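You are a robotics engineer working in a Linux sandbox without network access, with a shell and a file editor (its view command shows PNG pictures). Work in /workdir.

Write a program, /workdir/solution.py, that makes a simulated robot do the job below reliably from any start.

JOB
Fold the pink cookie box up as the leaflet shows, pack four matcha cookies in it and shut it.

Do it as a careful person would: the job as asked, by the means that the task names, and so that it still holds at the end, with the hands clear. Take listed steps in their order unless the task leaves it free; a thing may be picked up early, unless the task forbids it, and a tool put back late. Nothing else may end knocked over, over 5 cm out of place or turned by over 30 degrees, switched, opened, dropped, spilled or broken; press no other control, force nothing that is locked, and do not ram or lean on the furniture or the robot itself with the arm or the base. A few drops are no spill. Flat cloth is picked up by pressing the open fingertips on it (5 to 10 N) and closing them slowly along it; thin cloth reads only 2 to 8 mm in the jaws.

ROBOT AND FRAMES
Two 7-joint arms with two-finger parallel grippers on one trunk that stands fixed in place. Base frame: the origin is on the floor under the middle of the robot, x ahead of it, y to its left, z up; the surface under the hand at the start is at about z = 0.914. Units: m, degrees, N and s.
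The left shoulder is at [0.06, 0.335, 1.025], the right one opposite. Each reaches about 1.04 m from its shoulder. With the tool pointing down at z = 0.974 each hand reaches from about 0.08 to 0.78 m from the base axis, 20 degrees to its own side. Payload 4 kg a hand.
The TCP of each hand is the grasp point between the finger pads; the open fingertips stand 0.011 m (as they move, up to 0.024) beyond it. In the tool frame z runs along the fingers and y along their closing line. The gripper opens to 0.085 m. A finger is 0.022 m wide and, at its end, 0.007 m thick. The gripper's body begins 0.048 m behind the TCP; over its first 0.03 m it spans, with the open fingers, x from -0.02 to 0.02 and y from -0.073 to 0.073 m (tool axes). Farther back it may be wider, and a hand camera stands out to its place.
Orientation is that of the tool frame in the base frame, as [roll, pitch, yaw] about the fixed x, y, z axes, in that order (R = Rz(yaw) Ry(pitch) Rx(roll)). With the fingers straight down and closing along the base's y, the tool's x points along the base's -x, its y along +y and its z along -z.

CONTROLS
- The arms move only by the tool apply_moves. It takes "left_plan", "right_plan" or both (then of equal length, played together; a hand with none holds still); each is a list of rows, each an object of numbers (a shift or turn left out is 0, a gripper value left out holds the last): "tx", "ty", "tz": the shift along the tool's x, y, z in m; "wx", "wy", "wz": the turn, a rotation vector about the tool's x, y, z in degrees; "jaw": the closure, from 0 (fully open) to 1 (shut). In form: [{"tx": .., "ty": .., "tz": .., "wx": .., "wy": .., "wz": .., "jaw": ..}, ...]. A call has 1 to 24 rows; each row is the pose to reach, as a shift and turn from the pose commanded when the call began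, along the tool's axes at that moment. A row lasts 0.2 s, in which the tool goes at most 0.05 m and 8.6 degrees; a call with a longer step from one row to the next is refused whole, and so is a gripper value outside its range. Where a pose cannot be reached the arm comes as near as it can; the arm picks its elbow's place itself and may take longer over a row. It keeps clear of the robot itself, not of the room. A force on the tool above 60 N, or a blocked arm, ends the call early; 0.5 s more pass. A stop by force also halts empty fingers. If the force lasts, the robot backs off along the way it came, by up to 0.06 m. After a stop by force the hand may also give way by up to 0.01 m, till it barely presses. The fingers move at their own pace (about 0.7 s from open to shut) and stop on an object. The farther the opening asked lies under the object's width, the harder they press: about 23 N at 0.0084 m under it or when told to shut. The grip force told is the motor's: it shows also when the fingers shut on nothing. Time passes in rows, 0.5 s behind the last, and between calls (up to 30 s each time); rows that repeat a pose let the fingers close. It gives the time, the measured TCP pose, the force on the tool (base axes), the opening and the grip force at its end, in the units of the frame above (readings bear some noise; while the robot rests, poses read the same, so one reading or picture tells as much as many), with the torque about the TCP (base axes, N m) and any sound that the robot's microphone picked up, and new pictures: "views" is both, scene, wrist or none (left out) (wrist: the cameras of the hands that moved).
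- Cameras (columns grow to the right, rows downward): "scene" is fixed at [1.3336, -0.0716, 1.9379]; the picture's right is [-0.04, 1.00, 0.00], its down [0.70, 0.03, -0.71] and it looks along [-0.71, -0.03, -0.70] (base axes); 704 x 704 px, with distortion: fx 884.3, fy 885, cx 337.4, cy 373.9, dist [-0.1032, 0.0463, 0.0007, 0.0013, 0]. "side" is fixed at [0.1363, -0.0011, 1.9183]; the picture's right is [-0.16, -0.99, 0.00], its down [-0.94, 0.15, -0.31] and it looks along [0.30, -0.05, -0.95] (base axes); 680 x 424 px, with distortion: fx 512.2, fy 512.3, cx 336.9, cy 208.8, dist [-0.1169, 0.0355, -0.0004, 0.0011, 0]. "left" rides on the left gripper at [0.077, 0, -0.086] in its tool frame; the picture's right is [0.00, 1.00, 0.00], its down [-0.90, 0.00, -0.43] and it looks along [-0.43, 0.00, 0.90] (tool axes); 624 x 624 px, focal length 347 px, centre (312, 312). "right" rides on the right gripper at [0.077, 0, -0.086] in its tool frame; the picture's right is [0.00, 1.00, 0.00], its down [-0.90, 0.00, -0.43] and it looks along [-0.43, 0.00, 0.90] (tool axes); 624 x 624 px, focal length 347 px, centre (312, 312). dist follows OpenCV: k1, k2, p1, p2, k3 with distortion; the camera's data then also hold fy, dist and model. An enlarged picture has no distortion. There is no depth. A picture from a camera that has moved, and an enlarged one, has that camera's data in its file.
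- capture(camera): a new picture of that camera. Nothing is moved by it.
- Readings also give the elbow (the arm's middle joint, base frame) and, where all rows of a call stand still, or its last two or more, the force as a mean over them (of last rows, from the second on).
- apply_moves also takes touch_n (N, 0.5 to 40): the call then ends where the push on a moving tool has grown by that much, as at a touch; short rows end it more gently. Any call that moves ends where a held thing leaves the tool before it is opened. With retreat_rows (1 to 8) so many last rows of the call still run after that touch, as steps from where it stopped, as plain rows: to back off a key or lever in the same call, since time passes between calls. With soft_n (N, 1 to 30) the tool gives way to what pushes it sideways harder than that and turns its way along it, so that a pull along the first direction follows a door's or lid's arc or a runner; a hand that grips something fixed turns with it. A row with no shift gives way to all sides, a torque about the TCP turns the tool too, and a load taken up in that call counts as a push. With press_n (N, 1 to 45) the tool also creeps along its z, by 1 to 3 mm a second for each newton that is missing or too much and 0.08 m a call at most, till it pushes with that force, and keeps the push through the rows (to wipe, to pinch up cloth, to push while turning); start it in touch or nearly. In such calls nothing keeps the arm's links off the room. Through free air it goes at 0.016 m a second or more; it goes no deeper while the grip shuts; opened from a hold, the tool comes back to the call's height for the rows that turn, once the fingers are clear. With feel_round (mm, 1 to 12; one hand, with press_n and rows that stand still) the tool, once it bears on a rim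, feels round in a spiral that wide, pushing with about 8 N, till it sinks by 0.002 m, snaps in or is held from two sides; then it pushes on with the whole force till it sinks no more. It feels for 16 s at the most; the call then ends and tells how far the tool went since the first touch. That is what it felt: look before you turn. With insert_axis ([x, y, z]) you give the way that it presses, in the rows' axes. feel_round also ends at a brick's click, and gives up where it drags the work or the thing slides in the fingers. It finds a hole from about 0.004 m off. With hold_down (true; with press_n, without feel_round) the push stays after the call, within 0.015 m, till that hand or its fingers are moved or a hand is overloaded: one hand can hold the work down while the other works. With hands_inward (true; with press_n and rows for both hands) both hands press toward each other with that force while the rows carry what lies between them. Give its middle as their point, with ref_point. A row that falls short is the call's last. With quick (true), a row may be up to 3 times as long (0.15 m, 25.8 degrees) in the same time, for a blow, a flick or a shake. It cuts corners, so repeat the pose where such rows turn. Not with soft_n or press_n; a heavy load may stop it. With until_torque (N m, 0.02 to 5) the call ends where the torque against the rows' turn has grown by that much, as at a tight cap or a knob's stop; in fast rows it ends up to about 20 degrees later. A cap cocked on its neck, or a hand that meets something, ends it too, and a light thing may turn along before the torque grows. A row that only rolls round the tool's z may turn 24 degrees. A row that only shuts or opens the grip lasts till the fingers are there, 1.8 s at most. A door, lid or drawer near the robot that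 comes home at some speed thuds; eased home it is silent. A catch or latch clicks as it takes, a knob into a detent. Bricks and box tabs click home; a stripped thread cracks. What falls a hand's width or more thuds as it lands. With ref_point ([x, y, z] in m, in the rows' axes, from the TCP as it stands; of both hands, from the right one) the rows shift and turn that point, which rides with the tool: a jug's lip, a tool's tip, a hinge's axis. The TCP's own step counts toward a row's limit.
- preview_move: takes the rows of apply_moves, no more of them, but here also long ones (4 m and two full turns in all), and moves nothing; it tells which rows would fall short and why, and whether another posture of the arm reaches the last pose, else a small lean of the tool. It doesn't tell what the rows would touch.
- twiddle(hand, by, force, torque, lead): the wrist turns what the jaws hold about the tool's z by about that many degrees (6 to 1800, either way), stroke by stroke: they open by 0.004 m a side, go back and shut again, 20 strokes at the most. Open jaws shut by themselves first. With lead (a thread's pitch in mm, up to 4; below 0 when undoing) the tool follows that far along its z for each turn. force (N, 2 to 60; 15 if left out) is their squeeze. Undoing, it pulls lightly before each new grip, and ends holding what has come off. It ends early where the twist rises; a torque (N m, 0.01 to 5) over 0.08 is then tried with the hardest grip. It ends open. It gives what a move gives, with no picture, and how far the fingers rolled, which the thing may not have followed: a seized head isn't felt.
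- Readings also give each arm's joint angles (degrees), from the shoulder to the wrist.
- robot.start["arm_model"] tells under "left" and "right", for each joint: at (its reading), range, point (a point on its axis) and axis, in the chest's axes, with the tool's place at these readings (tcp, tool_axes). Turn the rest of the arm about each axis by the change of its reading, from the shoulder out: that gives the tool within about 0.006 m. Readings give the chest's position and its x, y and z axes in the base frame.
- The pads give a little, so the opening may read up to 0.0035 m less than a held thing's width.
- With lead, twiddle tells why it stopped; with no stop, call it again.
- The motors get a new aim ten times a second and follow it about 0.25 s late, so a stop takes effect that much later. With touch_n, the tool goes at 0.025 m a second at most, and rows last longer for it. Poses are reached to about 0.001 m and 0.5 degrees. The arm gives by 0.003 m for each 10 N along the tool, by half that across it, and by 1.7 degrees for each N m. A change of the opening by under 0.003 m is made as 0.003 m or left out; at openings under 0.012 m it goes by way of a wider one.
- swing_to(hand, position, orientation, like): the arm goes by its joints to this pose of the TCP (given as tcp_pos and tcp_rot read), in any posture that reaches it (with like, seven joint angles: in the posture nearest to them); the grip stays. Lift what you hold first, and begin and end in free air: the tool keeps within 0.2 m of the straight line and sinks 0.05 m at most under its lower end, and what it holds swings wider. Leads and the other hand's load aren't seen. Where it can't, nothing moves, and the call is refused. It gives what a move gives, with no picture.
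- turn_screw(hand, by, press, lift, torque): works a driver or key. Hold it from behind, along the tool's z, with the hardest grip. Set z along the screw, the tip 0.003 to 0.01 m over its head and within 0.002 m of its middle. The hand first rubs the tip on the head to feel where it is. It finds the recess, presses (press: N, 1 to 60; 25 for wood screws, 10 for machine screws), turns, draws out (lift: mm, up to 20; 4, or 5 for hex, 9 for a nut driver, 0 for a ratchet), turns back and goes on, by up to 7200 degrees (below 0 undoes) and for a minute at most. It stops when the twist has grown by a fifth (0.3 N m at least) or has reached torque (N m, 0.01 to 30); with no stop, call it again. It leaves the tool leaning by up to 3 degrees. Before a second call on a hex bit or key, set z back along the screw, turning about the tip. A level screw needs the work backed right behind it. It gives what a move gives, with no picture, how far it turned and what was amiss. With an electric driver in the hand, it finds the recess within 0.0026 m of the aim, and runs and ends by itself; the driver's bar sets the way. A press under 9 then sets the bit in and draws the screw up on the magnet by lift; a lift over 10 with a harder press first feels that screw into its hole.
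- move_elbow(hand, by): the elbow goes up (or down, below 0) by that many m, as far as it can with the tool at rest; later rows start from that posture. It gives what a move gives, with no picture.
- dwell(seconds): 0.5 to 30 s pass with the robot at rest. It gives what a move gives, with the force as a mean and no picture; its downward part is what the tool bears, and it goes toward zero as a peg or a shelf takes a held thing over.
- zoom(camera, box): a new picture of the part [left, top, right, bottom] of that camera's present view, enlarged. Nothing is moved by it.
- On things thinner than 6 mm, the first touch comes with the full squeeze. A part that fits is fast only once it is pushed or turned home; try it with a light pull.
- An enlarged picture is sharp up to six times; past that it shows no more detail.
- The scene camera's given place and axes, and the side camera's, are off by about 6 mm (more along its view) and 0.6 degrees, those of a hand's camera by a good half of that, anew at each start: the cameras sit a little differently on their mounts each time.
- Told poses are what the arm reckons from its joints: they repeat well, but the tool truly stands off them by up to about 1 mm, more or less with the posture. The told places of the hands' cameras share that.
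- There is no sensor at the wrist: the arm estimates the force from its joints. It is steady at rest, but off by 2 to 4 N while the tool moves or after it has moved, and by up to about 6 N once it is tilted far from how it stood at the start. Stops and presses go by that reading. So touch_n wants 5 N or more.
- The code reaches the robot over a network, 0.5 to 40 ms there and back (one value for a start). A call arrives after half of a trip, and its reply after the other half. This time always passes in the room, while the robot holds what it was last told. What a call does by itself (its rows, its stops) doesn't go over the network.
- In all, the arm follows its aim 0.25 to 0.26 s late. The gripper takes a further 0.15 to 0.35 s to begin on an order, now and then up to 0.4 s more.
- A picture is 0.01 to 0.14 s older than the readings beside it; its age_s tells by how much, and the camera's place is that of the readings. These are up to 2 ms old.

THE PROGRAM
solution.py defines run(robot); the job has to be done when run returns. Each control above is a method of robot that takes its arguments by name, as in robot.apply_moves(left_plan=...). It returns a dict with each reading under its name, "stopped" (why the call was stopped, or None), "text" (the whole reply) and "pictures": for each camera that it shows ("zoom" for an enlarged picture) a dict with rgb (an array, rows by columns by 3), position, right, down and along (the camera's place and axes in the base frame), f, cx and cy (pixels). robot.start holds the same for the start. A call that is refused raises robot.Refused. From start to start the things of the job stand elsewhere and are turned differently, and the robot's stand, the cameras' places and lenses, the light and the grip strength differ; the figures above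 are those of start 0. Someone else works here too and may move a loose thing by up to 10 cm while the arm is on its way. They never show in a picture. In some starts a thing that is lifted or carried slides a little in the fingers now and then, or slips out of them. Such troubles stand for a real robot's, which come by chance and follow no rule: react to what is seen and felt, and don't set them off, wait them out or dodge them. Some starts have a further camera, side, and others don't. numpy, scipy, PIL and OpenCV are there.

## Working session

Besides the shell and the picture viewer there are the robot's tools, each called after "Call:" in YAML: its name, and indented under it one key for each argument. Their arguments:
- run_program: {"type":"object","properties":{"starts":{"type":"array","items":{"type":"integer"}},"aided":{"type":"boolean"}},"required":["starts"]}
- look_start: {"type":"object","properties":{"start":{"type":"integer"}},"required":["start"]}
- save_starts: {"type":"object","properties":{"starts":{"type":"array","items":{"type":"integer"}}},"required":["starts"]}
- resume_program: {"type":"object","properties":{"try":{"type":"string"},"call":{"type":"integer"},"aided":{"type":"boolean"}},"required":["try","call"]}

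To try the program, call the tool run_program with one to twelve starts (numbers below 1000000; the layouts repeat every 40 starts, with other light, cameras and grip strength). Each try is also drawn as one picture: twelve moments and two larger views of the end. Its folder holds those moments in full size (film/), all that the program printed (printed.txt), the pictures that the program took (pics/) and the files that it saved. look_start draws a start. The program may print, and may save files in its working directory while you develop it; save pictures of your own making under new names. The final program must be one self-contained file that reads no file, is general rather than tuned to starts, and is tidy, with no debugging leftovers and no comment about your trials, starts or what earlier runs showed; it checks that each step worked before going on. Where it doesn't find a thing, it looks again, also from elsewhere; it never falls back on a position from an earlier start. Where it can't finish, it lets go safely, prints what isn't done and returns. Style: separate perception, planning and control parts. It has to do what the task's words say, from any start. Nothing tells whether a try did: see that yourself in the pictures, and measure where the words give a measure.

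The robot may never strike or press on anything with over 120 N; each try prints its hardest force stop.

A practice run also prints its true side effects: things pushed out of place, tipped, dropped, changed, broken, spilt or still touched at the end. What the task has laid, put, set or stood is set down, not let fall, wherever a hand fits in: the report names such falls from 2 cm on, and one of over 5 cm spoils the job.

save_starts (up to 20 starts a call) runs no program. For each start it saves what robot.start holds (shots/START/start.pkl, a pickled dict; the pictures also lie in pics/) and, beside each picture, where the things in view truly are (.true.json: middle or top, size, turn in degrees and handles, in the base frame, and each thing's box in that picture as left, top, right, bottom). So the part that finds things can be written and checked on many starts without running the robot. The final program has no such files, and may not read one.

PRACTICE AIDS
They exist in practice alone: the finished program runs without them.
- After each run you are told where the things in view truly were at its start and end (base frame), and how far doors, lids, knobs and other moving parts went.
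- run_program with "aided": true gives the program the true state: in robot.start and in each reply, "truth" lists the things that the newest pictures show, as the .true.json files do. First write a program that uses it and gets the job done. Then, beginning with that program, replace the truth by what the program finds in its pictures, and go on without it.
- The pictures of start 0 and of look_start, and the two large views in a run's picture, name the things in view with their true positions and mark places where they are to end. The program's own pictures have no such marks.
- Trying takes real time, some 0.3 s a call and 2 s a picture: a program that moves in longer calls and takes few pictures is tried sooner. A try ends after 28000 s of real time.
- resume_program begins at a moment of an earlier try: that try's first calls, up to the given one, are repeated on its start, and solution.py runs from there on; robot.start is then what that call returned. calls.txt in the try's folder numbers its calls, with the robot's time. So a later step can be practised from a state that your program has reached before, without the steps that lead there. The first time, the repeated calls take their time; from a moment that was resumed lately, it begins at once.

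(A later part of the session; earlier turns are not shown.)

View /workdir/runs/057_start0/film.png

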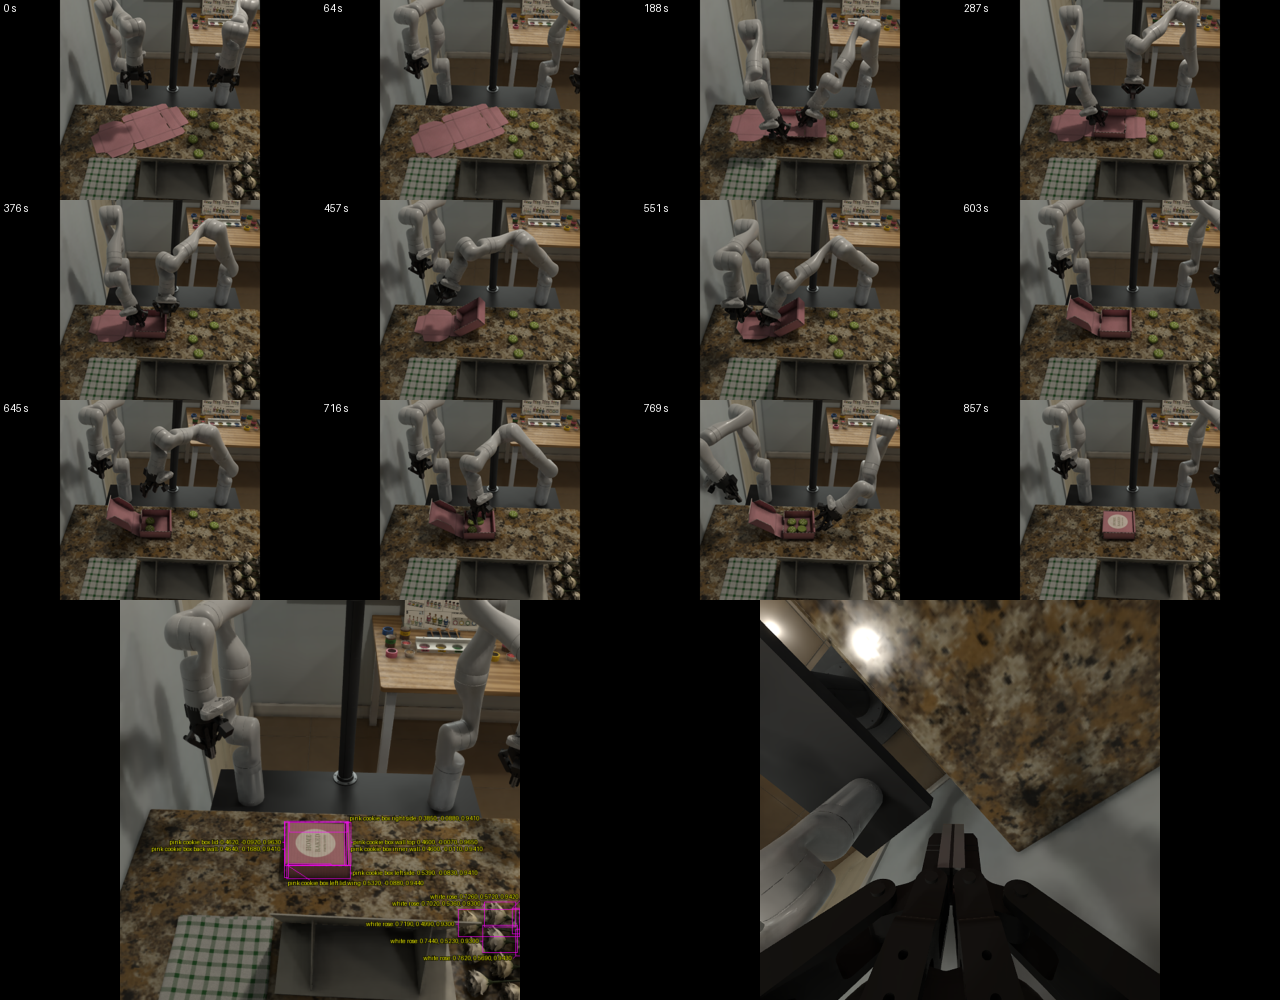

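```bash
cd /workdir && ls && wc -l src/*.py && cat build.sh && cat src/a_model.py
```

```text
__pycache__
build.sh
dev
ed.py
ed2.py
geo.py
kin.py
last.sh
mk.sh
pics
rect.py
resume.py
runs
sh.py
shots
solution.py
src
start0
tools_sheet.py
tr.py
v
  247 src/a_model.py
  451 src/b_perception.py
  345 src/c_plan.py
  172 src/d_control.py
  570 src/e_job.py
 1785 total
#!/bin/bash
# build.sh final | dev | oracle [extra file]
cd /workdir
case $1 in
 final) cat src/*.py > solution.py;;
 dev) cat src/*.py dev/hooks.py dev/watch.py $2 > solution.py;;
 oracle) cat src/*.py dev/hooks.py dev/oracle.py $2 > solution.py;;
esac
python3 -m py_compile solution.py && wc -l solution.py
"""Fold the pink cookie box, pack four matcha cookies in it and shut it.

Lengths are in mm and angles in degrees. The box frame lies on the counter under the middle
of the box's base, with Y toward the front wall (the lid is at -Y) and Z up. The "near" panels
are at -X, the "far" ones at +X.

Parts: geometry and models, perception, planning, control, and the job that joins them.
"""
import re
from copy import copy
from dataclasses import dataclass, field, replace
from itertools import product
from typing import NamedTuple, Optional

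import cv2
import numpy as np
from scipy.spatial import ConvexHull
from scipy.spatial.transform import Rotation

LEFT, RIGHT = "left", "right"
COUNTER_Z = 914.0


class JobError(Exception):
    """A step can't be done."""


# ======================================================================================
# Geometry and models
# ======================================================================================

def sin(angle):
    return np.sin(np.radians(angle))


def cos(angle):
    return np.cos(np.radians(angle))


def turn(vector):
    """Rotation matrix of a rotation vector."""
    return cv2.Rodrigues(np.radians(np.asarray(vector, float)))[0]


def turn_vector(rotation):
    return Rotation.from_matrix(rotation).as_rotvec(degrees=True)


def frame(rotation=np.eye(3), origin=(0, 0, 0)):
    result = np.eye(4)
    result[:3, :3], result[:3, 3] = rotation, origin
    return result


def shift(x=0.0, y=0.0, z=0.0):
    return frame(origin=(x, y, z))


def turn_about(point, vector):
    rotation = turn(vector)
    return frame(rotation, np.asarray(point) - rotation @ point)


def inverse(pose):
    return frame(pose[:3, :3].T, -pose[:3, :3].T @ pose[:3, 3])


def apply(pose, points):
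    return np.asarray(points, float) @ pose[:3, :3].T + pose[:3, 3]


def block(xs, ys, zs):
    """The corners of an axis-parallel block."""
    return np.array([(x, y, z) for x in xs for y in ys for z in zs], float)


# ---- The box -------------------------------------------------------------------------

CARD = 3.0                  # thickness; the creases hinge at half of it
HALF_X, HALF_Y = 76.5, 81.6
WALL, LID, FLAP, WING = 50.0, 153.0, 38.5, 42.3
EAR_Y, WING_X = 78.3, 71.7
WALL_TOP, INNER_WALL = 6.6, 47.3
LID_Y = HALF_Y + WALL
FLAP_Y = LID_Y + LID
COOKIE_RADIUS, COOKIE_HEIGHT = 25.0, 18.0


class Panel(NamedTuple):
    parent: Optional[str]
    hinge: tuple            # a point of its crease on the flat blank
    outward: tuple          # the way it extends from there
    outline: list           # its corners on the flat blank, from one end of the crease to the other

    @property
    def axis(self):
        """The axis that folds the panel up and inward."""
        return np.array([self.outward[1], -self.outward[0], 0.0])


def _panels():
    def strip(parent, y0, y1, half):
        return Panel(parent, (0, y0), (0, np.sign(y0)), mirrored([(half, y0), (half, y1)]))

    def mirrored(half):
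        return [(-x, y) for x, y in half] + half[::-1]

    top_y = LID_Y + WALL_TOP
    panels = {
        "base": Panel(None, (0, 0), (0, 1), mirrored([(HALF_X, -HALF_Y), (HALF_X, HALF_Y)])),
        "front wall": strip("base", HALF_Y, LID_Y, 77.7),
        "wall top": strip("front wall", LID_Y, top_y, 73.8),
        "inner wall": Panel("wall top", (0, top_y), (0, 1), mirrored(
            [(73.7, top_y), (70.8, 186), (59.5, 186), (58, 189), (25, 189), (23.5, 186)])),
        "back wall": strip("base", -HALF_Y, -LID_Y, HALF_X),
        "lid": strip("back wall", -LID_Y, -FLAP_Y, WING_X),
        "flap": Panel("lid", (0, -FLAP_Y), (0, -1), mirrored([(67.5, -FLAP_Y), (55.8, -326)])),
    }
    side = [(HALF_X, -EAR_Y), (HALF_X + WALL, -EAR_Y), (HALF_X + WALL, EAR_Y), (HALF_X, EAR_Y)]
    wing = [(WING_X, -138), (84, -142.3), (93, -150), (104, -165.2), (114, -184), (114, -261.8), (WING_X, -277.8)]
    for name, sx in (("near", -1), ("far", 1)):
        panels[f"{name} side"] = Panel("base", (sx * HALF_X, 0), (sx, 0), [(sx * x, y) for x, y in side])
        panels[f"{name} wing"] = Panel("lid", (sx * WING_X, 0), (sx, 0), [(sx * x, y) for x, y in wing])
        for end, sy, tip in (("front", 1, 137.5), ("back", -1, 136.2)):
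            ear = [(79.3, EAR_Y), (79.3, tip), (114.5, tip), (124.5, tip - 20), (124.5, EAR_Y)]
            panels[f"{name} {end} ear"] = Panel(f"{name} side", (0, sy * EAR_Y), (0, sy),
                                                [(sx * x, sy * y) for x, y in ear])
    return panels


PANELS = _panels()          # parents come before their children
EARS = [name for name in PANELS if name.endswith(" ear")]
DOUBLE_WALL = ["wall top", "inner wall"]


@dataclass(frozen=True)
class Box:
    """Where the box lies and how far each crease is folded."""
    x: float
    y: float
    yaw: float
    folds: dict = field(default_factory=dict)
    tipped: bool = False    # the lid is held flat, so that the back crease lifts the tray

    def __getitem__(self, panel):
        return self.folds.get(panel, 0.0)

    def folded(self, folds):
        return replace(self, folds={**self.folds, **folds})

    def moved(self, dx, dy, dyaw):
        return replace(self, x=self.x + dx, y=self.y + dy, yaw=self.yaw + dyaw)

    @property
    def frame(self):
        return frame(turn((0, 0, self.yaw)), (self.x, self.y, COUNTER_Z))

    def panel_frames(self):
        """For each panel, the motion from its place on the flat blank to its place in the box frame."""
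        def crease(name):
            panel = PANELS[name]
            return turn_about((*panel.hinge, CARD / 2), panel.axis * self[name])

        frames = {"base": inverse(crease("back wall")) if self.tipped else np.eye(4)}
        for name, panel in PANELS.items():
            if panel.parent:
                frames[name] = frames[panel.parent] @ crease(name)
        return frames

    def panel_corners(self):
        """The corners of each panel in the base frame."""
        return {name: apply(self.frame @ pose, [(x, y, CARD / 2) for x, y in PANELS[name].outline])
                for name, pose in self.panel_frames().items()}


# ---- The robot -----------------------------------------------------------------------

MAX_OPENING = 85.0
PAD_WIDTH, PAD_THICKNESS = 22.0, 7.0
FINGERS_DOWN = np.diag([-1.0, 1.0, -1.0])


def finger_length(opening):
    """How far the fingertips stand beyond the TCP; they swing on links as the jaws close."""
    return np.sqrt(57.5 ** 2 - (opening / 2 - 5.7) ** 2) - 33.4


def hand_blocks(opening):
    """Convex parts that enclose a gripper, in its tool frame; the camera is the last."""
    tip, half = finger_length(opening), opening / 2
    parts = []
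    for side in (-1, 1):
        knuckle = block((-14, 14), (side * half, side * (half + 31)), (tip - 51,))
        parts.append(np.vstack([block((-11, 11), (side * half, side * (half + PAD_THICKNESS)), (tip,)), knuckle]))
        parts.append(np.vstack([block((-20, 20), (side * half, side * (half + 31)), (tip - 42, tip - 51)),
                                block((-20, 20), (side * 8, side * 62), (-65, -90))]))
    return parts + [block((-38, 38), (-43, 43), (-48, -150)), block((0, 95), (-25, 25), (-86, -150))]


class ArmModel:
    """Kinematics of one arm, from the model that the robot gives of itself."""

    def __init__(self, start, hand):
        model = start["arm_model"][hand]
        chest = frame(np.array(start["chest axes"]).T, np.array(start["chest position"]) * 1000)
        self.reference = np.array(model["at"])
        self.limits = np.array(model["range"])
        self.points = apply(chest, np.array(model["point"]) * 1000)
        axes = np.array(model["axis"]) @ chest[:3, :3].T
        self.axes = axes / np.linalg.norm(axes, axis=1, keepdims=True)
        axes = Rotation.from_matrix(np.array(model["tool_axes"]).T).as_matrix()
        self.tool = chest @ frame(axes, np.array(model["tcp"]) * 1000)

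    def forward(self, angles):
        """The tool's pose, and each joint's place and axis."""
        motion, points, axes = np.eye(4), [], []
        for point, axis, change in zip(self.points, self.axes, angles - self.reference):
            points.append(apply(motion, point))
            axes.append(motion[:3, :3] @ axis)
            motion = motion @ turn_about(point, axis * change)
        return motion @ self.tool, np.array(points), np.array(axes)

    def posture(self, pose, swivel):
        """Elbow-up joint angles for a pose with the third joint at `swivel`, or None if out of reach."""
        toward = pose[:2, 3] - self.points[0, :2]
        heading = np.degrees(np.arctan2(toward[1], toward[0])) * self.axes[0, 2]
        angles = np.array([heading, 25.0, swivel, 80.0, 0.0, 75.0, 0.0])
        tool, _, axes = self.forward(angles)
        across = tool[:3, :3].T @ pose[:3, 0]
        angles[6] = np.degrees(np.arctan2(across[1], across[0])) * np.sign(axes[6] @ tool[:3, 2])
        free = [0, 1, 3, 4, 5, 6]
        for _ in range(40):
            tool, points, axes = self.forward(angles)
            error = np.r_[pose[:3, 3] - tool[:3, 3], turn_vector(pose[:3, :3] @ tool[:3, :3].T)]
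            if np.abs(error).max() < 0.05:
                angles = (angles + 180) % 360 - 180
                inside = np.all((angles > self.limits[:, 0] + 3) & (angles < self.limits[:, 1] - 3))
                return angles if inside else None
            jacobian = np.vstack([np.radians(np.cross(axes, tool[:3, 3] - points)).T, axes.T])
            change = np.linalg.lstsq(jacobian[:, free], error, rcond=1e-4)[0]
            angles[free] += change * min(1.0, 15 / np.abs(change).max())
        return None

    def reaches(self, pose):
        """Whether the pose can be taken with the elbow bent and the wrist clear of its stops."""
        angles = self.posture(pose, 0)
        return angles is not None and angles[3] > 28 and abs(angles[5]) < 108 and abs(angles[6]) < 160
```

```bash
cd /workdir && cat src/b_perception.py
```

```text
# ======================================================================================
# Perception
# ======================================================================================

NEAREST = 20.0              # what lies nearer to a camera isn't drawn


class View:
    """A picture, where its camera was, and which of its pixels the arms leave free."""

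    def __init__(self, camera, picture, arm_parts, mount):
        self.camera = camera
        self.focal = np.array([picture["f"], picture.get("fy", picture["f"])])
        self.centre = np.array([picture["cx"], picture["cy"]]) - 0.5
        axes = Rotation.from_matrix(np.array([picture["right"], picture["down"], picture["along"]]).T)
        self.pose = frame(axes.as_matrix(), np.array(picture["position"]) * 1000) @ mount
        self.rgb = np.asarray(picture["rgb"], np.float32)
        if picture.get("dist") is not None:
            lens = np.vstack([np.c_[np.diag(self.focal), self.centre], (0, 0, 1)])
            self.rgb = cv2.undistort(self.rgb, lens, np.array(picture["dist"]))
        # Ratios of colours stay the same in the shade, and magenta does under warm or cold light, too.
        red, green, blue = cv2.split(np.log(cv2.GaussianBlur(self.rgb, (0, 0), 0.7) + 8))
        magenta = red + blue - 2 * green
        self.pink = np.clip((magenta - 0.07) / 0.24, 0, 1)
        self.matcha = np.clip((-magenta - 0.25) / 0.2, 0, 1) * (red > blue) * (green > red - 0.1)
        free = np.ones(self.pink.shape, np.uint8)
        for part in arm_parts:
            if np.any(ConvexHull(part).equations @ self.pose[:, 3] > 0):
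                self._hide(free, part)
        self.free = cv2.erode(free, np.ones((7, 7), np.uint8))
        self.coarse = cv2.resize((self.pink - 0.5) * self.free, None, fx=1 / 8, fy=1 / 8, interpolation=cv2.INTER_AREA)

    @property
    def on_hand(self):
        return self.camera in (LEFT, RIGHT)

    def moved(self, motion):
        other = copy(self)
        other.pose = self.pose @ motion
        return other

    def project(self, points):
        """Pixels and depths of points in the base frame."""
        local = (points - self.pose[:3, 3]) @ self.pose[:3, :3]
        return local[..., :2] / np.maximum(local[..., 2:], NEAREST) * self.focal + self.centre, local[..., 2]

    def rays(self, pixels):
        return (pixels - self.centre) / self.focal @ self.pose[:3, :2].T + self.pose[:3, 2]

    def _hide(self, mask, corners):
        """Clear the pixels that a convex body covers."""
        depth = self.project(corners)[1] - NEAREST
        ahead, behind = depth > 0, depth <= 0
        if ahead.any():
            share = (depth[ahead, None] / (depth[ahead, None] - depth[behind]))[..., None]
            cuts = corners[ahead, None] * (1 - share) + corners[behind] * share
            pixels = self.project(np.vstack([corners[ahead], cuts.reshape(-1, 3)]))[0]
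            cv2.fillConvexPoly(mask, cv2.convexHull(np.int32(pixels)), 0)


def sample(image, pixels):
    """The image's values at a 2-D array of pixels; 0 outside it."""
    if not pixels.size:
        return np.zeros(pixels.shape[:2])
    return cv2.remap(image, np.float32(pixels), None, cv2.INTER_LINEAR)


# ---- The box's contour

def _slabs():
    """The planes (a, b, c, d) that bound each panel on the flat blank, and which of them are pink.

    The faces and the creases are; the cut edges are pale.
    """
    planes, pink = np.tile([0.0, 0, -1, 0], (len(PANELS), 9, 1)), np.ones((len(PANELS), 9), bool)
    planes[:, 1] = (0, 0, 1, -CARD)
    for number, (name, panel) in enumerate(PANELS.items()):
        creases = [other for other in PANELS.values() if other.parent and (other is panel or other.parent == name)]
        for side, (a, b, d) in enumerate(ConvexHull(panel.outline).equations[:7], 2):
            planes[number, side] = (a, b, 0, d)
            pink[number, side] = any(abs(np.dot((a, b), other.outward)) > 0.99
                                     and abs(np.dot((a, b), other.hinge) + d) < 0.1 for other in creases)
    return planes, pink


def _rims():
    """Points every 5 mm round both faces of each panel: its number, the point, and the rim's way."""
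    rims = []
    for number, panel in enumerate(PANELS.values()):
        corners = np.array(panel.outline, float)
        for start, end in zip(corners, np.roll(corners, -1, axis=0)):
            length = np.linalg.norm(end - start)
            for share, z in product((np.arange(length // 5) + 0.5) / max(1, length // 5), (0, CARD)):
                rims.append((number, (*start + share * (end - start), z), (*(end - start) / length, 0)))
    return map(np.array, zip(*rims))


SLAB_PLANES, SLAB_PINK = _slabs()
RIM_PANEL, RIM_POINT, RIM_ALONG = _rims()
CLEAR = 0.4                 # the least drop in pinkness that makes an edge
BLOOM = 0.5                 # by how many pixels a picture's blur may widen or narrow the pink


def panel_poses(box):
    return box.frame @ np.array(list(box.panel_frames().values()))


def rim_points(poses, rims=slice(None)):
    poses = poses[RIM_PANEL[rims]]
    return np.einsum("nij,nj->ni", poses[:, :3, :3], RIM_POINT[rims]) + poses[:, :3, 3]


def cast(poses, eye, rays, farthest=1e6):
    """For each ray, the number of the panel that it meets first, or -1, and whether it meets pink."""
    normals = SLAB_PLANES[..., :3] @ poses[:, :3, :3].transpose(0, 2, 1)
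    heights = np.float32(normals @ (eye - poses[:, :3, 3])[..., None] + SLAB_PLANES[..., 3:])
    descents = np.float32(normals) @ np.float32(-rays.T) + 1e-9
    reaches = heights / descents
    entries = np.where(descents > 0, reaches, 0)
    entry, leaving = entries.max(axis=1), np.where(descents > 0, farthest, reaches).min(axis=1)
    entry[entry >= leaving] = np.inf
    first, ray = entry.argmin(axis=0), np.arange(len(rays))
    met = np.isfinite(entry[first, ray])
    return np.where(met, first, -1), met & SLAB_PINK[first, entries[first, :, ray].argmax(axis=1)]


class Contour(NamedTuple):
    """Places where a view should show the pink end: against the room, or at a pale cut edge."""
    rims: np.ndarray        # which of the rim points they are
    pixels: np.ndarray
    normals: np.ndarray     # in the picture, away from the pink
    scale: np.ndarray       # pixels a mm

    def part(self, chosen):
        return Contour(*(values[chosen] for values in self))


def contour(poses, view):
    def probe(distance):
        return cast(poses, view.pose[:3, 3], view.rays(line.pixels + line.normals * distance))

    points = rim_points(poses)
    pixels, depth = view.project(points)
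    along = view.project(points + np.einsum("nij,nj->ni", poses[RIM_PANEL, :3, :3], RIM_ALONG))[0] - pixels
    length = np.linalg.norm(along, axis=1) + 1e-9
    line = Contour(np.arange(len(points)), pixels, along[:, ::-1] * (-1, 1) / length[:, None], view.focal[0] / depth)
    line = line.part((depth > NEAREST) & (length > 0.3 * line.scale) & (sample(view.free, pixels[None])[0] > 0))
    (one, one_pink), (other, other_pink) = probe(-0.2), probe(0.2)
    line.normals[other_pink] *= -1
    line = line.part((one_pink != other_pink) & ((one == RIM_PANEL[line.rims]) | (other == RIM_PANEL[line.rims])))
    return line.part(probe(-3)[1] & ~probe(1.5 + line.scale[:, None] / 2)[1])


def find_edges(view, line, reach):
    """For each contour point: how many pixels farther out the pink ends, and how clearly."""
    offsets = np.arange(-reach - 1.5, reach + 1.6, 0.5)
    pixels = line.pixels[:, None] + line.normals[:, None] * offsets[:, None]
    pink, free = sample(view.pink, pixels), sample(view.free, pixels)
    drop, middles = (pink[:, :-6] - pink[:, 6:]) * free[:, :-6] * free[:, 6:], offsets[3:-3]
    best = np.argmax(drop * (1 - 0.4 * np.abs(middles) / reach), axis=1)
    near = np.maximum(drop, 0) ** 2 * (np.abs(middles - middles[best, None]) <= 2) + 1e-9
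    return near @ middles / near.sum(axis=1), drop[np.arange(len(best)), best]


def agreement(box, views, reach):
    """How many contour points have an edge within `reach` pixels, less most of those that have none."""
    poses, total = panel_poses(box), 0.0
    for view in views:
        offsets, clearness = find_edges(view, contour(poses, view), reach)
        total += np.sum(np.clip(clearness / CLEAR - 0.5, 0, 1) * (1 - 0.4 * (offsets / reach) ** 2) - 0.4)
    return total


# ---- Finding the box

def overlap(corners, views):
    """How much more pink than other pixels the panels with these corners cover."""
    total = 0.0
    for view in views:
        mask = np.zeros(view.coarse.shape, np.uint8)
        for outline in np.int32(view.project(corners)[0] * 2 - 7):
            cv2.fillPoly(mask, [outline], 1, shift=4)
        total += view.coarse[mask > 0].sum()
    return total


def search_place(box, views, reach):
    """The place within `reach` where the box covers the most pink, sought on ever finer grids."""
    outlines = replace(box, x=0, y=0, yaw=0).panel_corners().values()
    most = max(map(len, outlines))
    corners = np.array([np.pad(outline, ((0, most - len(outline)), (0, 0)), "edge") for outline in outlines])
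    corners -= (0, 0, COUNTER_Z)
    best, step = [box], reach / 3
    while step > 1.5:
        grid = np.arange(-3, 4) if best[0] is box else np.arange(-1, 2)
        places = [place.moved(x, y, yaw / 4) for place in best for x, y, yaw in block(*[grid * step] * 3)]
        best = sorted(places, key=lambda place: -overlap(apply(place.frame, corners), views))[:4]
        step *= 0.65
    return best[0]


def search_folds(box, views, options, expected, reach):
    """The box with that option for its folds which suits the views best; a tie goes to the expected folds."""
    def score(folds):
        surprise = sum((angle - expected[panel]) ** 2 for panel, angle in folds.items())
        return agreement(box.folded(folds), views, reach) - 8 * np.tanh(surprise / 400)

    return box.folded(max(options, key=score))


def fold_options(panel, middle=0.0, reach=125.0):
    length = np.ptp(np.array(PANELS[panel].outline) @ PANELS[panel].outward)
    step = 1.5 if panel == "back wall" else min(4.0, 200 / length)
    angles = middle + step * np.arange(-(reach // step), reach // step + 1)
    return [{panel: angle} for angle in angles if angle >= (-24 if panel in EARS else 0)]


class Fit(NamedTuple):
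    box: Box
    views: list             # with their cameras where they suit the box
    mounts: dict            # the correction of each camera's place on its mount
    doubt: dict             # how far "x", "y", "yaw" and each fold may still be off
    matched: np.ndarray     # for each view, how many contour points lie on an edge,
    expected: np.ndarray    # of how many

    @property
    def share(self):
        return self.matched.sum() / (self.expected.sum() + 1)

    @property
    def merit(self):
        return self.matched.sum() - self.expected.sum() / 2

    def is_sound(self, least_share=0.68):
        return self.matched.sum() >= 50 and self.share >= least_share


def fit(box, views, spreads, reaches, mount_spreads=None):
    """Move the box, its folds and the cameras till the contour lies on the edges in the views.

    `spreads` tells how far "x", "y", "yaw" and the folds may be off, and `reaches` how many
    pixels away edges are sought in each round.
    """
    mount_spreads = mount_spreads or {}
    slack = [np.full(3, (0.8 if mount_spreads else 0.4) if view.on_hand else 1.5) for view in views]
    parts = [list(spreads.values()), *slack, *mount_spreads.values(), np.full(len(views), BLOOM)]
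    sigmas = np.concatenate(parts)

    def state(change):
        values, *shifts = np.split(change * sigmas, np.cumsum([len(part) for part in parts])[:-1])
        values = dict(zip(spreads, values))
        moved = box.moved(values.pop("x"), values.pop("y"), values.pop("yaw"))
        mounts = {camera: frame(turn(v[3:]), v[:3]) for camera, v in zip(mount_spreads, shifts[len(views):])}
        return (moved.folded({name: box[name] + value for name, value in values.items()}),
                [view.moved(mounts.get(view.camera, np.eye(4)) @ shift(*v)) for view, v in zip(views, shifts)], mounts)

    def across(change, lines):
        moved, seen, _ = state(change)
        poses = panel_poses(moved)
        return np.concatenate([(view.project(rim_points(poses, line.rims))[0] * line.normals).sum(axis=1) + bloom
                               for view, line, bloom in zip(seen, lines, change[-len(views):] * BLOOM)])

    change, unit = np.zeros(len(sigmas)), np.eye(len(sigmas))
    for reach in reaches:
        moved, seen, _ = state(change)
        lines = [contour(panel_poses(moved), view) for view in seen]
        expected = np.array([len(line.rims) for line in lines])
        offsets, clearness = map(np.concatenate, zip(*map(find_edges, seen, lines, [reach] * len(seen))))
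        offsets -= np.repeat(change[-len(views):] * BLOOM, expected)
        noise = 0.6 + 0.5 * np.concatenate([line.scale for line in lines])
        slopes = (np.array([across(change + step, lines) for step in unit / 100]) - across(change, lines)) * 100
        step = np.zeros(len(change))
        for width in np.geomspace(reach, reach / 4, 8):
            misfit = (step @ slopes - offsets) / np.maximum(width, noise)
            weights = np.clip(clearness / CLEAR - 0.6, 0, 1) / (2 * noise * (1 + misfit ** 2)) ** 2
            knowledge = slopes * weights @ slopes.T + unit
            step = np.linalg.solve(knowledge, slopes * weights @ offsets - change)
        change = change + step
    on_edge = (clearness > CLEAR) & (np.abs(step @ slopes - offsets) < 1.7 * noise)
    matched = np.array([part.sum() for part in np.split(on_edge, np.cumsum(expected)[:-1])])
    doubt = dict(zip(spreads, np.sqrt(np.diag(np.linalg.inv(knowledge))) * sigmas))
    return Fit(*state(change), doubt, matched, expected)


def follow_box(box, views, changed):
    """Fit a box that lies about as given, but for the folds that have just been changed."""
    expected = box
    folded = [panel for panel in PANELS if box[panel] or panel in changed]
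    spreads = {"x": 2.5, "y": 2.5, "yaw": 1.0, **{panel: 8 if panel in changed else 3 for panel in folded}}
    if len(changed) > 1:    # they may have sprung back together
        options = [{panel: box[panel] * share for panel in changed} for share in np.arange(0.2, 1.1, 0.025)]
        box = search_folds(box, views, options, expected, 8)
    for panel in changed:
        if panel not in DOUBLE_WALL:
            box = search_folds(box, views, fold_options(panel), expected, 6)
    result = fit(box, views, spreads, (14, 8, 4))
    box = result.box
    for panel in folded if result.share < 0.9 else changed:
        if panel not in DOUBLE_WALL:
            box = search_folds(box, views, fold_options(panel, box[panel], 25), expected, 3)
    return fit(box, views, spreads, (6, 3, 3))


# ---- The counter and the cookies, as seen from above

CELL = 2.5
GRID = np.stack(np.meshgrid(np.arange(150, 1000, CELL), np.arange(-450, 550, CELL), COUNTER_Z, indexing="ij"), -1)[:, :, 0]


def from_above(view, image, height=0.0):
    """A view's image, laid out on a plane over the counter."""
    return sample(image, view.project(GRID + (0, 0, height))[0])


def blurred(image, width):
    return cv2.GaussianBlur(image, (0, 0), width / CELL)


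class Counter(NamedTuple):
    """The free strip of the counter, from its near edge to the things that stand at the back."""
    edge: float
    back: float

    def room_behind(self, points):
        """How far points stay in front of the leaflet, which leans away."""
        return self.back + 0.2 * (points[:, 2] - COUNTER_Z) - points[:, 0]


def find_counter(views, box):
    """The strip beside the box in which the views show the same pattern at the counter's height."""
    patterns, seen = [], []
    for view in views:
        grey = from_above(view, np.log(view.rgb.sum(axis=2) + 20))
        seen.append(cv2.erode(from_above(view, view.free), np.ones((13, 13))))
        patterns.append((blurred(grey, 2.5) - blurred(grey, 7.5)) * seen[-1])
    own = np.square(patterns).sum(axis=0)
    shared = blurred(np.sum(patterns, axis=0) ** 2 - own, 5) / (blurred(own * (np.sum(seen, axis=0) - 1), 5) + 1e-5)
    beside = np.abs(GRID[0, :, 1] - box.y - 220) < 130
    total = np.cumsum(shared[:, beside].mean(axis=1) - 0.35)
    xs = GRID[:, 0, 0]
    return Counter(xs[np.argmin(np.where(xs < box.x - 80, total, np.inf))] - 5,
                   xs[np.argmax(np.where(xs > box.x + 80, total, -np.inf))] - 5)


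def find_cookies(views, box):
    """The feet of the cookies in the views, and a map of where one would have been seen."""
    def round_mean(image, inner, outer):
        distance = np.hypot(*np.mgrid[-14:15, -14:15]) * CELL
        weights = np.clip(np.minimum(outer - distance, distance - inner) / CELL + 0.5, 0, 1)
        return cv2.filter2D(image, -1, weights / weights.sum())

    poses, green, seen = panel_poses(box), np.zeros(GRID.shape[:2]), np.zeros(GRID.shape[:2])
    middles = GRID[::2, ::2].reshape(-1, 3) + (0, 0, CARD + COOKIE_HEIGHT / 2)
    near_box = np.linalg.norm(middles[:, :2] - (box.x, box.y), axis=1) < 350
    for view in views:
        hidden = np.zeros(len(middles), bool)
        hidden[near_box] = cast(poses, view.pose[:3, 3], middles[near_box] - view.pose[:3, 3], 1)[0] >= 0
        shown = ~np.kron(hidden.reshape(GRID[::2, ::2].shape[:2]), np.ones((2, 2), bool))
        shown = shown * from_above(view, view.free, COOKIE_HEIGHT / 2) * (1.0 if view.on_hand else 0.25)
        # A cookie's footprint is what looks green both at its foot and at its widest.
        matcha = np.minimum(*[from_above(view, view.matcha, height) for height in (1, COOKIE_HEIGHT / 2)])
        green += shown * cv2.morphologyEx(matcha, cv2.MORPH_CLOSE, np.ones((3, 3)))     # over the chips
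        seen += shown
    green, seen = green / (seen + 1e-6), np.float64(seen > 0)
    inside, around = (round_mean(green, *ring) / (round_mean(seen, *ring) + 0.02)
                      for ring in ((-CELL, COOKIE_RADIUS - 1), (COOKIE_RADIUS, COOKIE_RADIUS + 8)))
    covered = round_mean(seen, -CELL, COOKIE_RADIUS) > 0.6
    score = (inside - around) * covered
    feet = []
    while score.max() > 0.55:
        distance = np.linalg.norm(GRID - GRID.reshape(-1, 3)[score.argmax()], axis=2)
        weights = np.maximum(score - score.max() + 0.12, 0) * (distance < 12)
        foot = np.tensordot(weights, GRID, 2) / weights.sum()
        on_card = cast(poses, foot + (0, 0, 2 * CARD), np.array([(0.0, 0.0, -1.0)]))[0][0] >= 0
        feet.append(foot + (0, 0, CARD * on_card))
        score[distance < 1.6 * COOKIE_RADIUS] = 0
    return feet, covered


# ---- What is known

HAND_MOUNT_SPREAD, FIXED_MOUNT_SPREAD = (3, 3, 3, 0.35, 0.35, 0.35), (6, 6, 10, 0.6, 0.6, 0.6)


class Eyes:
    """Keeps the places of the box, the cookies and the counter up to date from pictures."""

    def __init__(self, arms):
        self.arms = arms
        self.mounts = {camera: np.eye(4) for camera in arms.robot.start["pictures"]}
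        self.fixed = [camera for camera in self.mounts if camera not in (LEFT, RIGHT)]
        self.box, self.counter, self.cookies = None, None, []

    def views(self, *cameras):
        return [View(camera, self.arms.picture(camera), self.arms.outline(), self.mounts[camera]) for camera in cameras]

    @staticmethod
    def _fit_blank(box, views, reaches):
        mount_spreads = {view.camera: HAND_MOUNT_SPREAD if view.on_hand else FIXED_MOUNT_SPREAD for view in views}
        return fit(box, views, {"x": 15, "y": 15, "yaw": 4}, reaches, mount_spreads)

    def find_blank(self, views):
        pink = blurred(sum(from_above(view, (view.pink - 0.2) * view.free) for view in views), 60)
        x, y, _ = GRID.reshape(-1, 3)[pink.argmax()]
        result = self._fit_blank(search_place(Box(x, y, 0), views, 210), views, (14, 8, 4))
        if result.is_sound():
            self.box = result.box
        return result.is_sound()

    def survey(self, views):
        """Find where the cameras sit from views all round the blank, and then the counter and the cookies."""
        def seen(view):
            return len(contour(panel_poses(self.box), view).rims)

        clearest = [max((view for view in views if view.camera == camera), key=seen) for camera in self.fixed]
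        clearest = [view for view in clearest if seen(view) > 80]
        result = self._fit_blank(self.box, [view for view in views if view.on_hand] + clearest, (24, 16, 10, 6, 4, 3, 3))
        if not result.is_sound() or np.any(result.matched < 0.5 * result.expected - 15):
            return False
        self.box, self.mounts, self.fixed = result.box, result.mounts, [view.camera for view in clearest]
        self.counter = find_counter(result.views, self.box)
        self.spot_cookies(result.views)
        return True

    def track(self, views, changed, last_chance=False):
        """Follow the box. False if the views don't show it, or the first of the changed folds, well enough."""
        result = follow_box(self.box, views, changed)
        if result.share < 0.8 or not result.is_sound():
            guesses = [search_place(self.box, views, 120)]
            if 10 < self.box["back wall"] < 70:
                guesses.append(replace(self.box, tipped=not self.box.tipped))
            other = max((follow_box(guess, views, changed) for guess in guesses), key=lambda each: each.merit)
            result = other if other.merit > result.merit + 15 else result
        vague = any(result.doubt[panel] > 5 for panel in changed[:1])
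        if result.is_sound(0.45) if last_chance else result.is_sound() and not vague:
            self.box = result.box
            return True
        return False

    def spot_cookies(self, views):
        """Note the cookies in the views, and keep those whose places the views don't show."""
        found, covered = find_cookies(views, self.box)
        for cookie in self.cookies:
            in_view = covered.flat[np.linalg.norm(GRID - cookie, axis=2).argmin()]
            if not in_view and all(np.linalg.norm(cookie - other) > 1.6 * COOKIE_RADIUS for other in found):
                found.append(cookie)
        self.cookies = found

    def forget_cookie(self, cookie):
        self.cookies = [other for other in self.cookies if other is not cookie]
```

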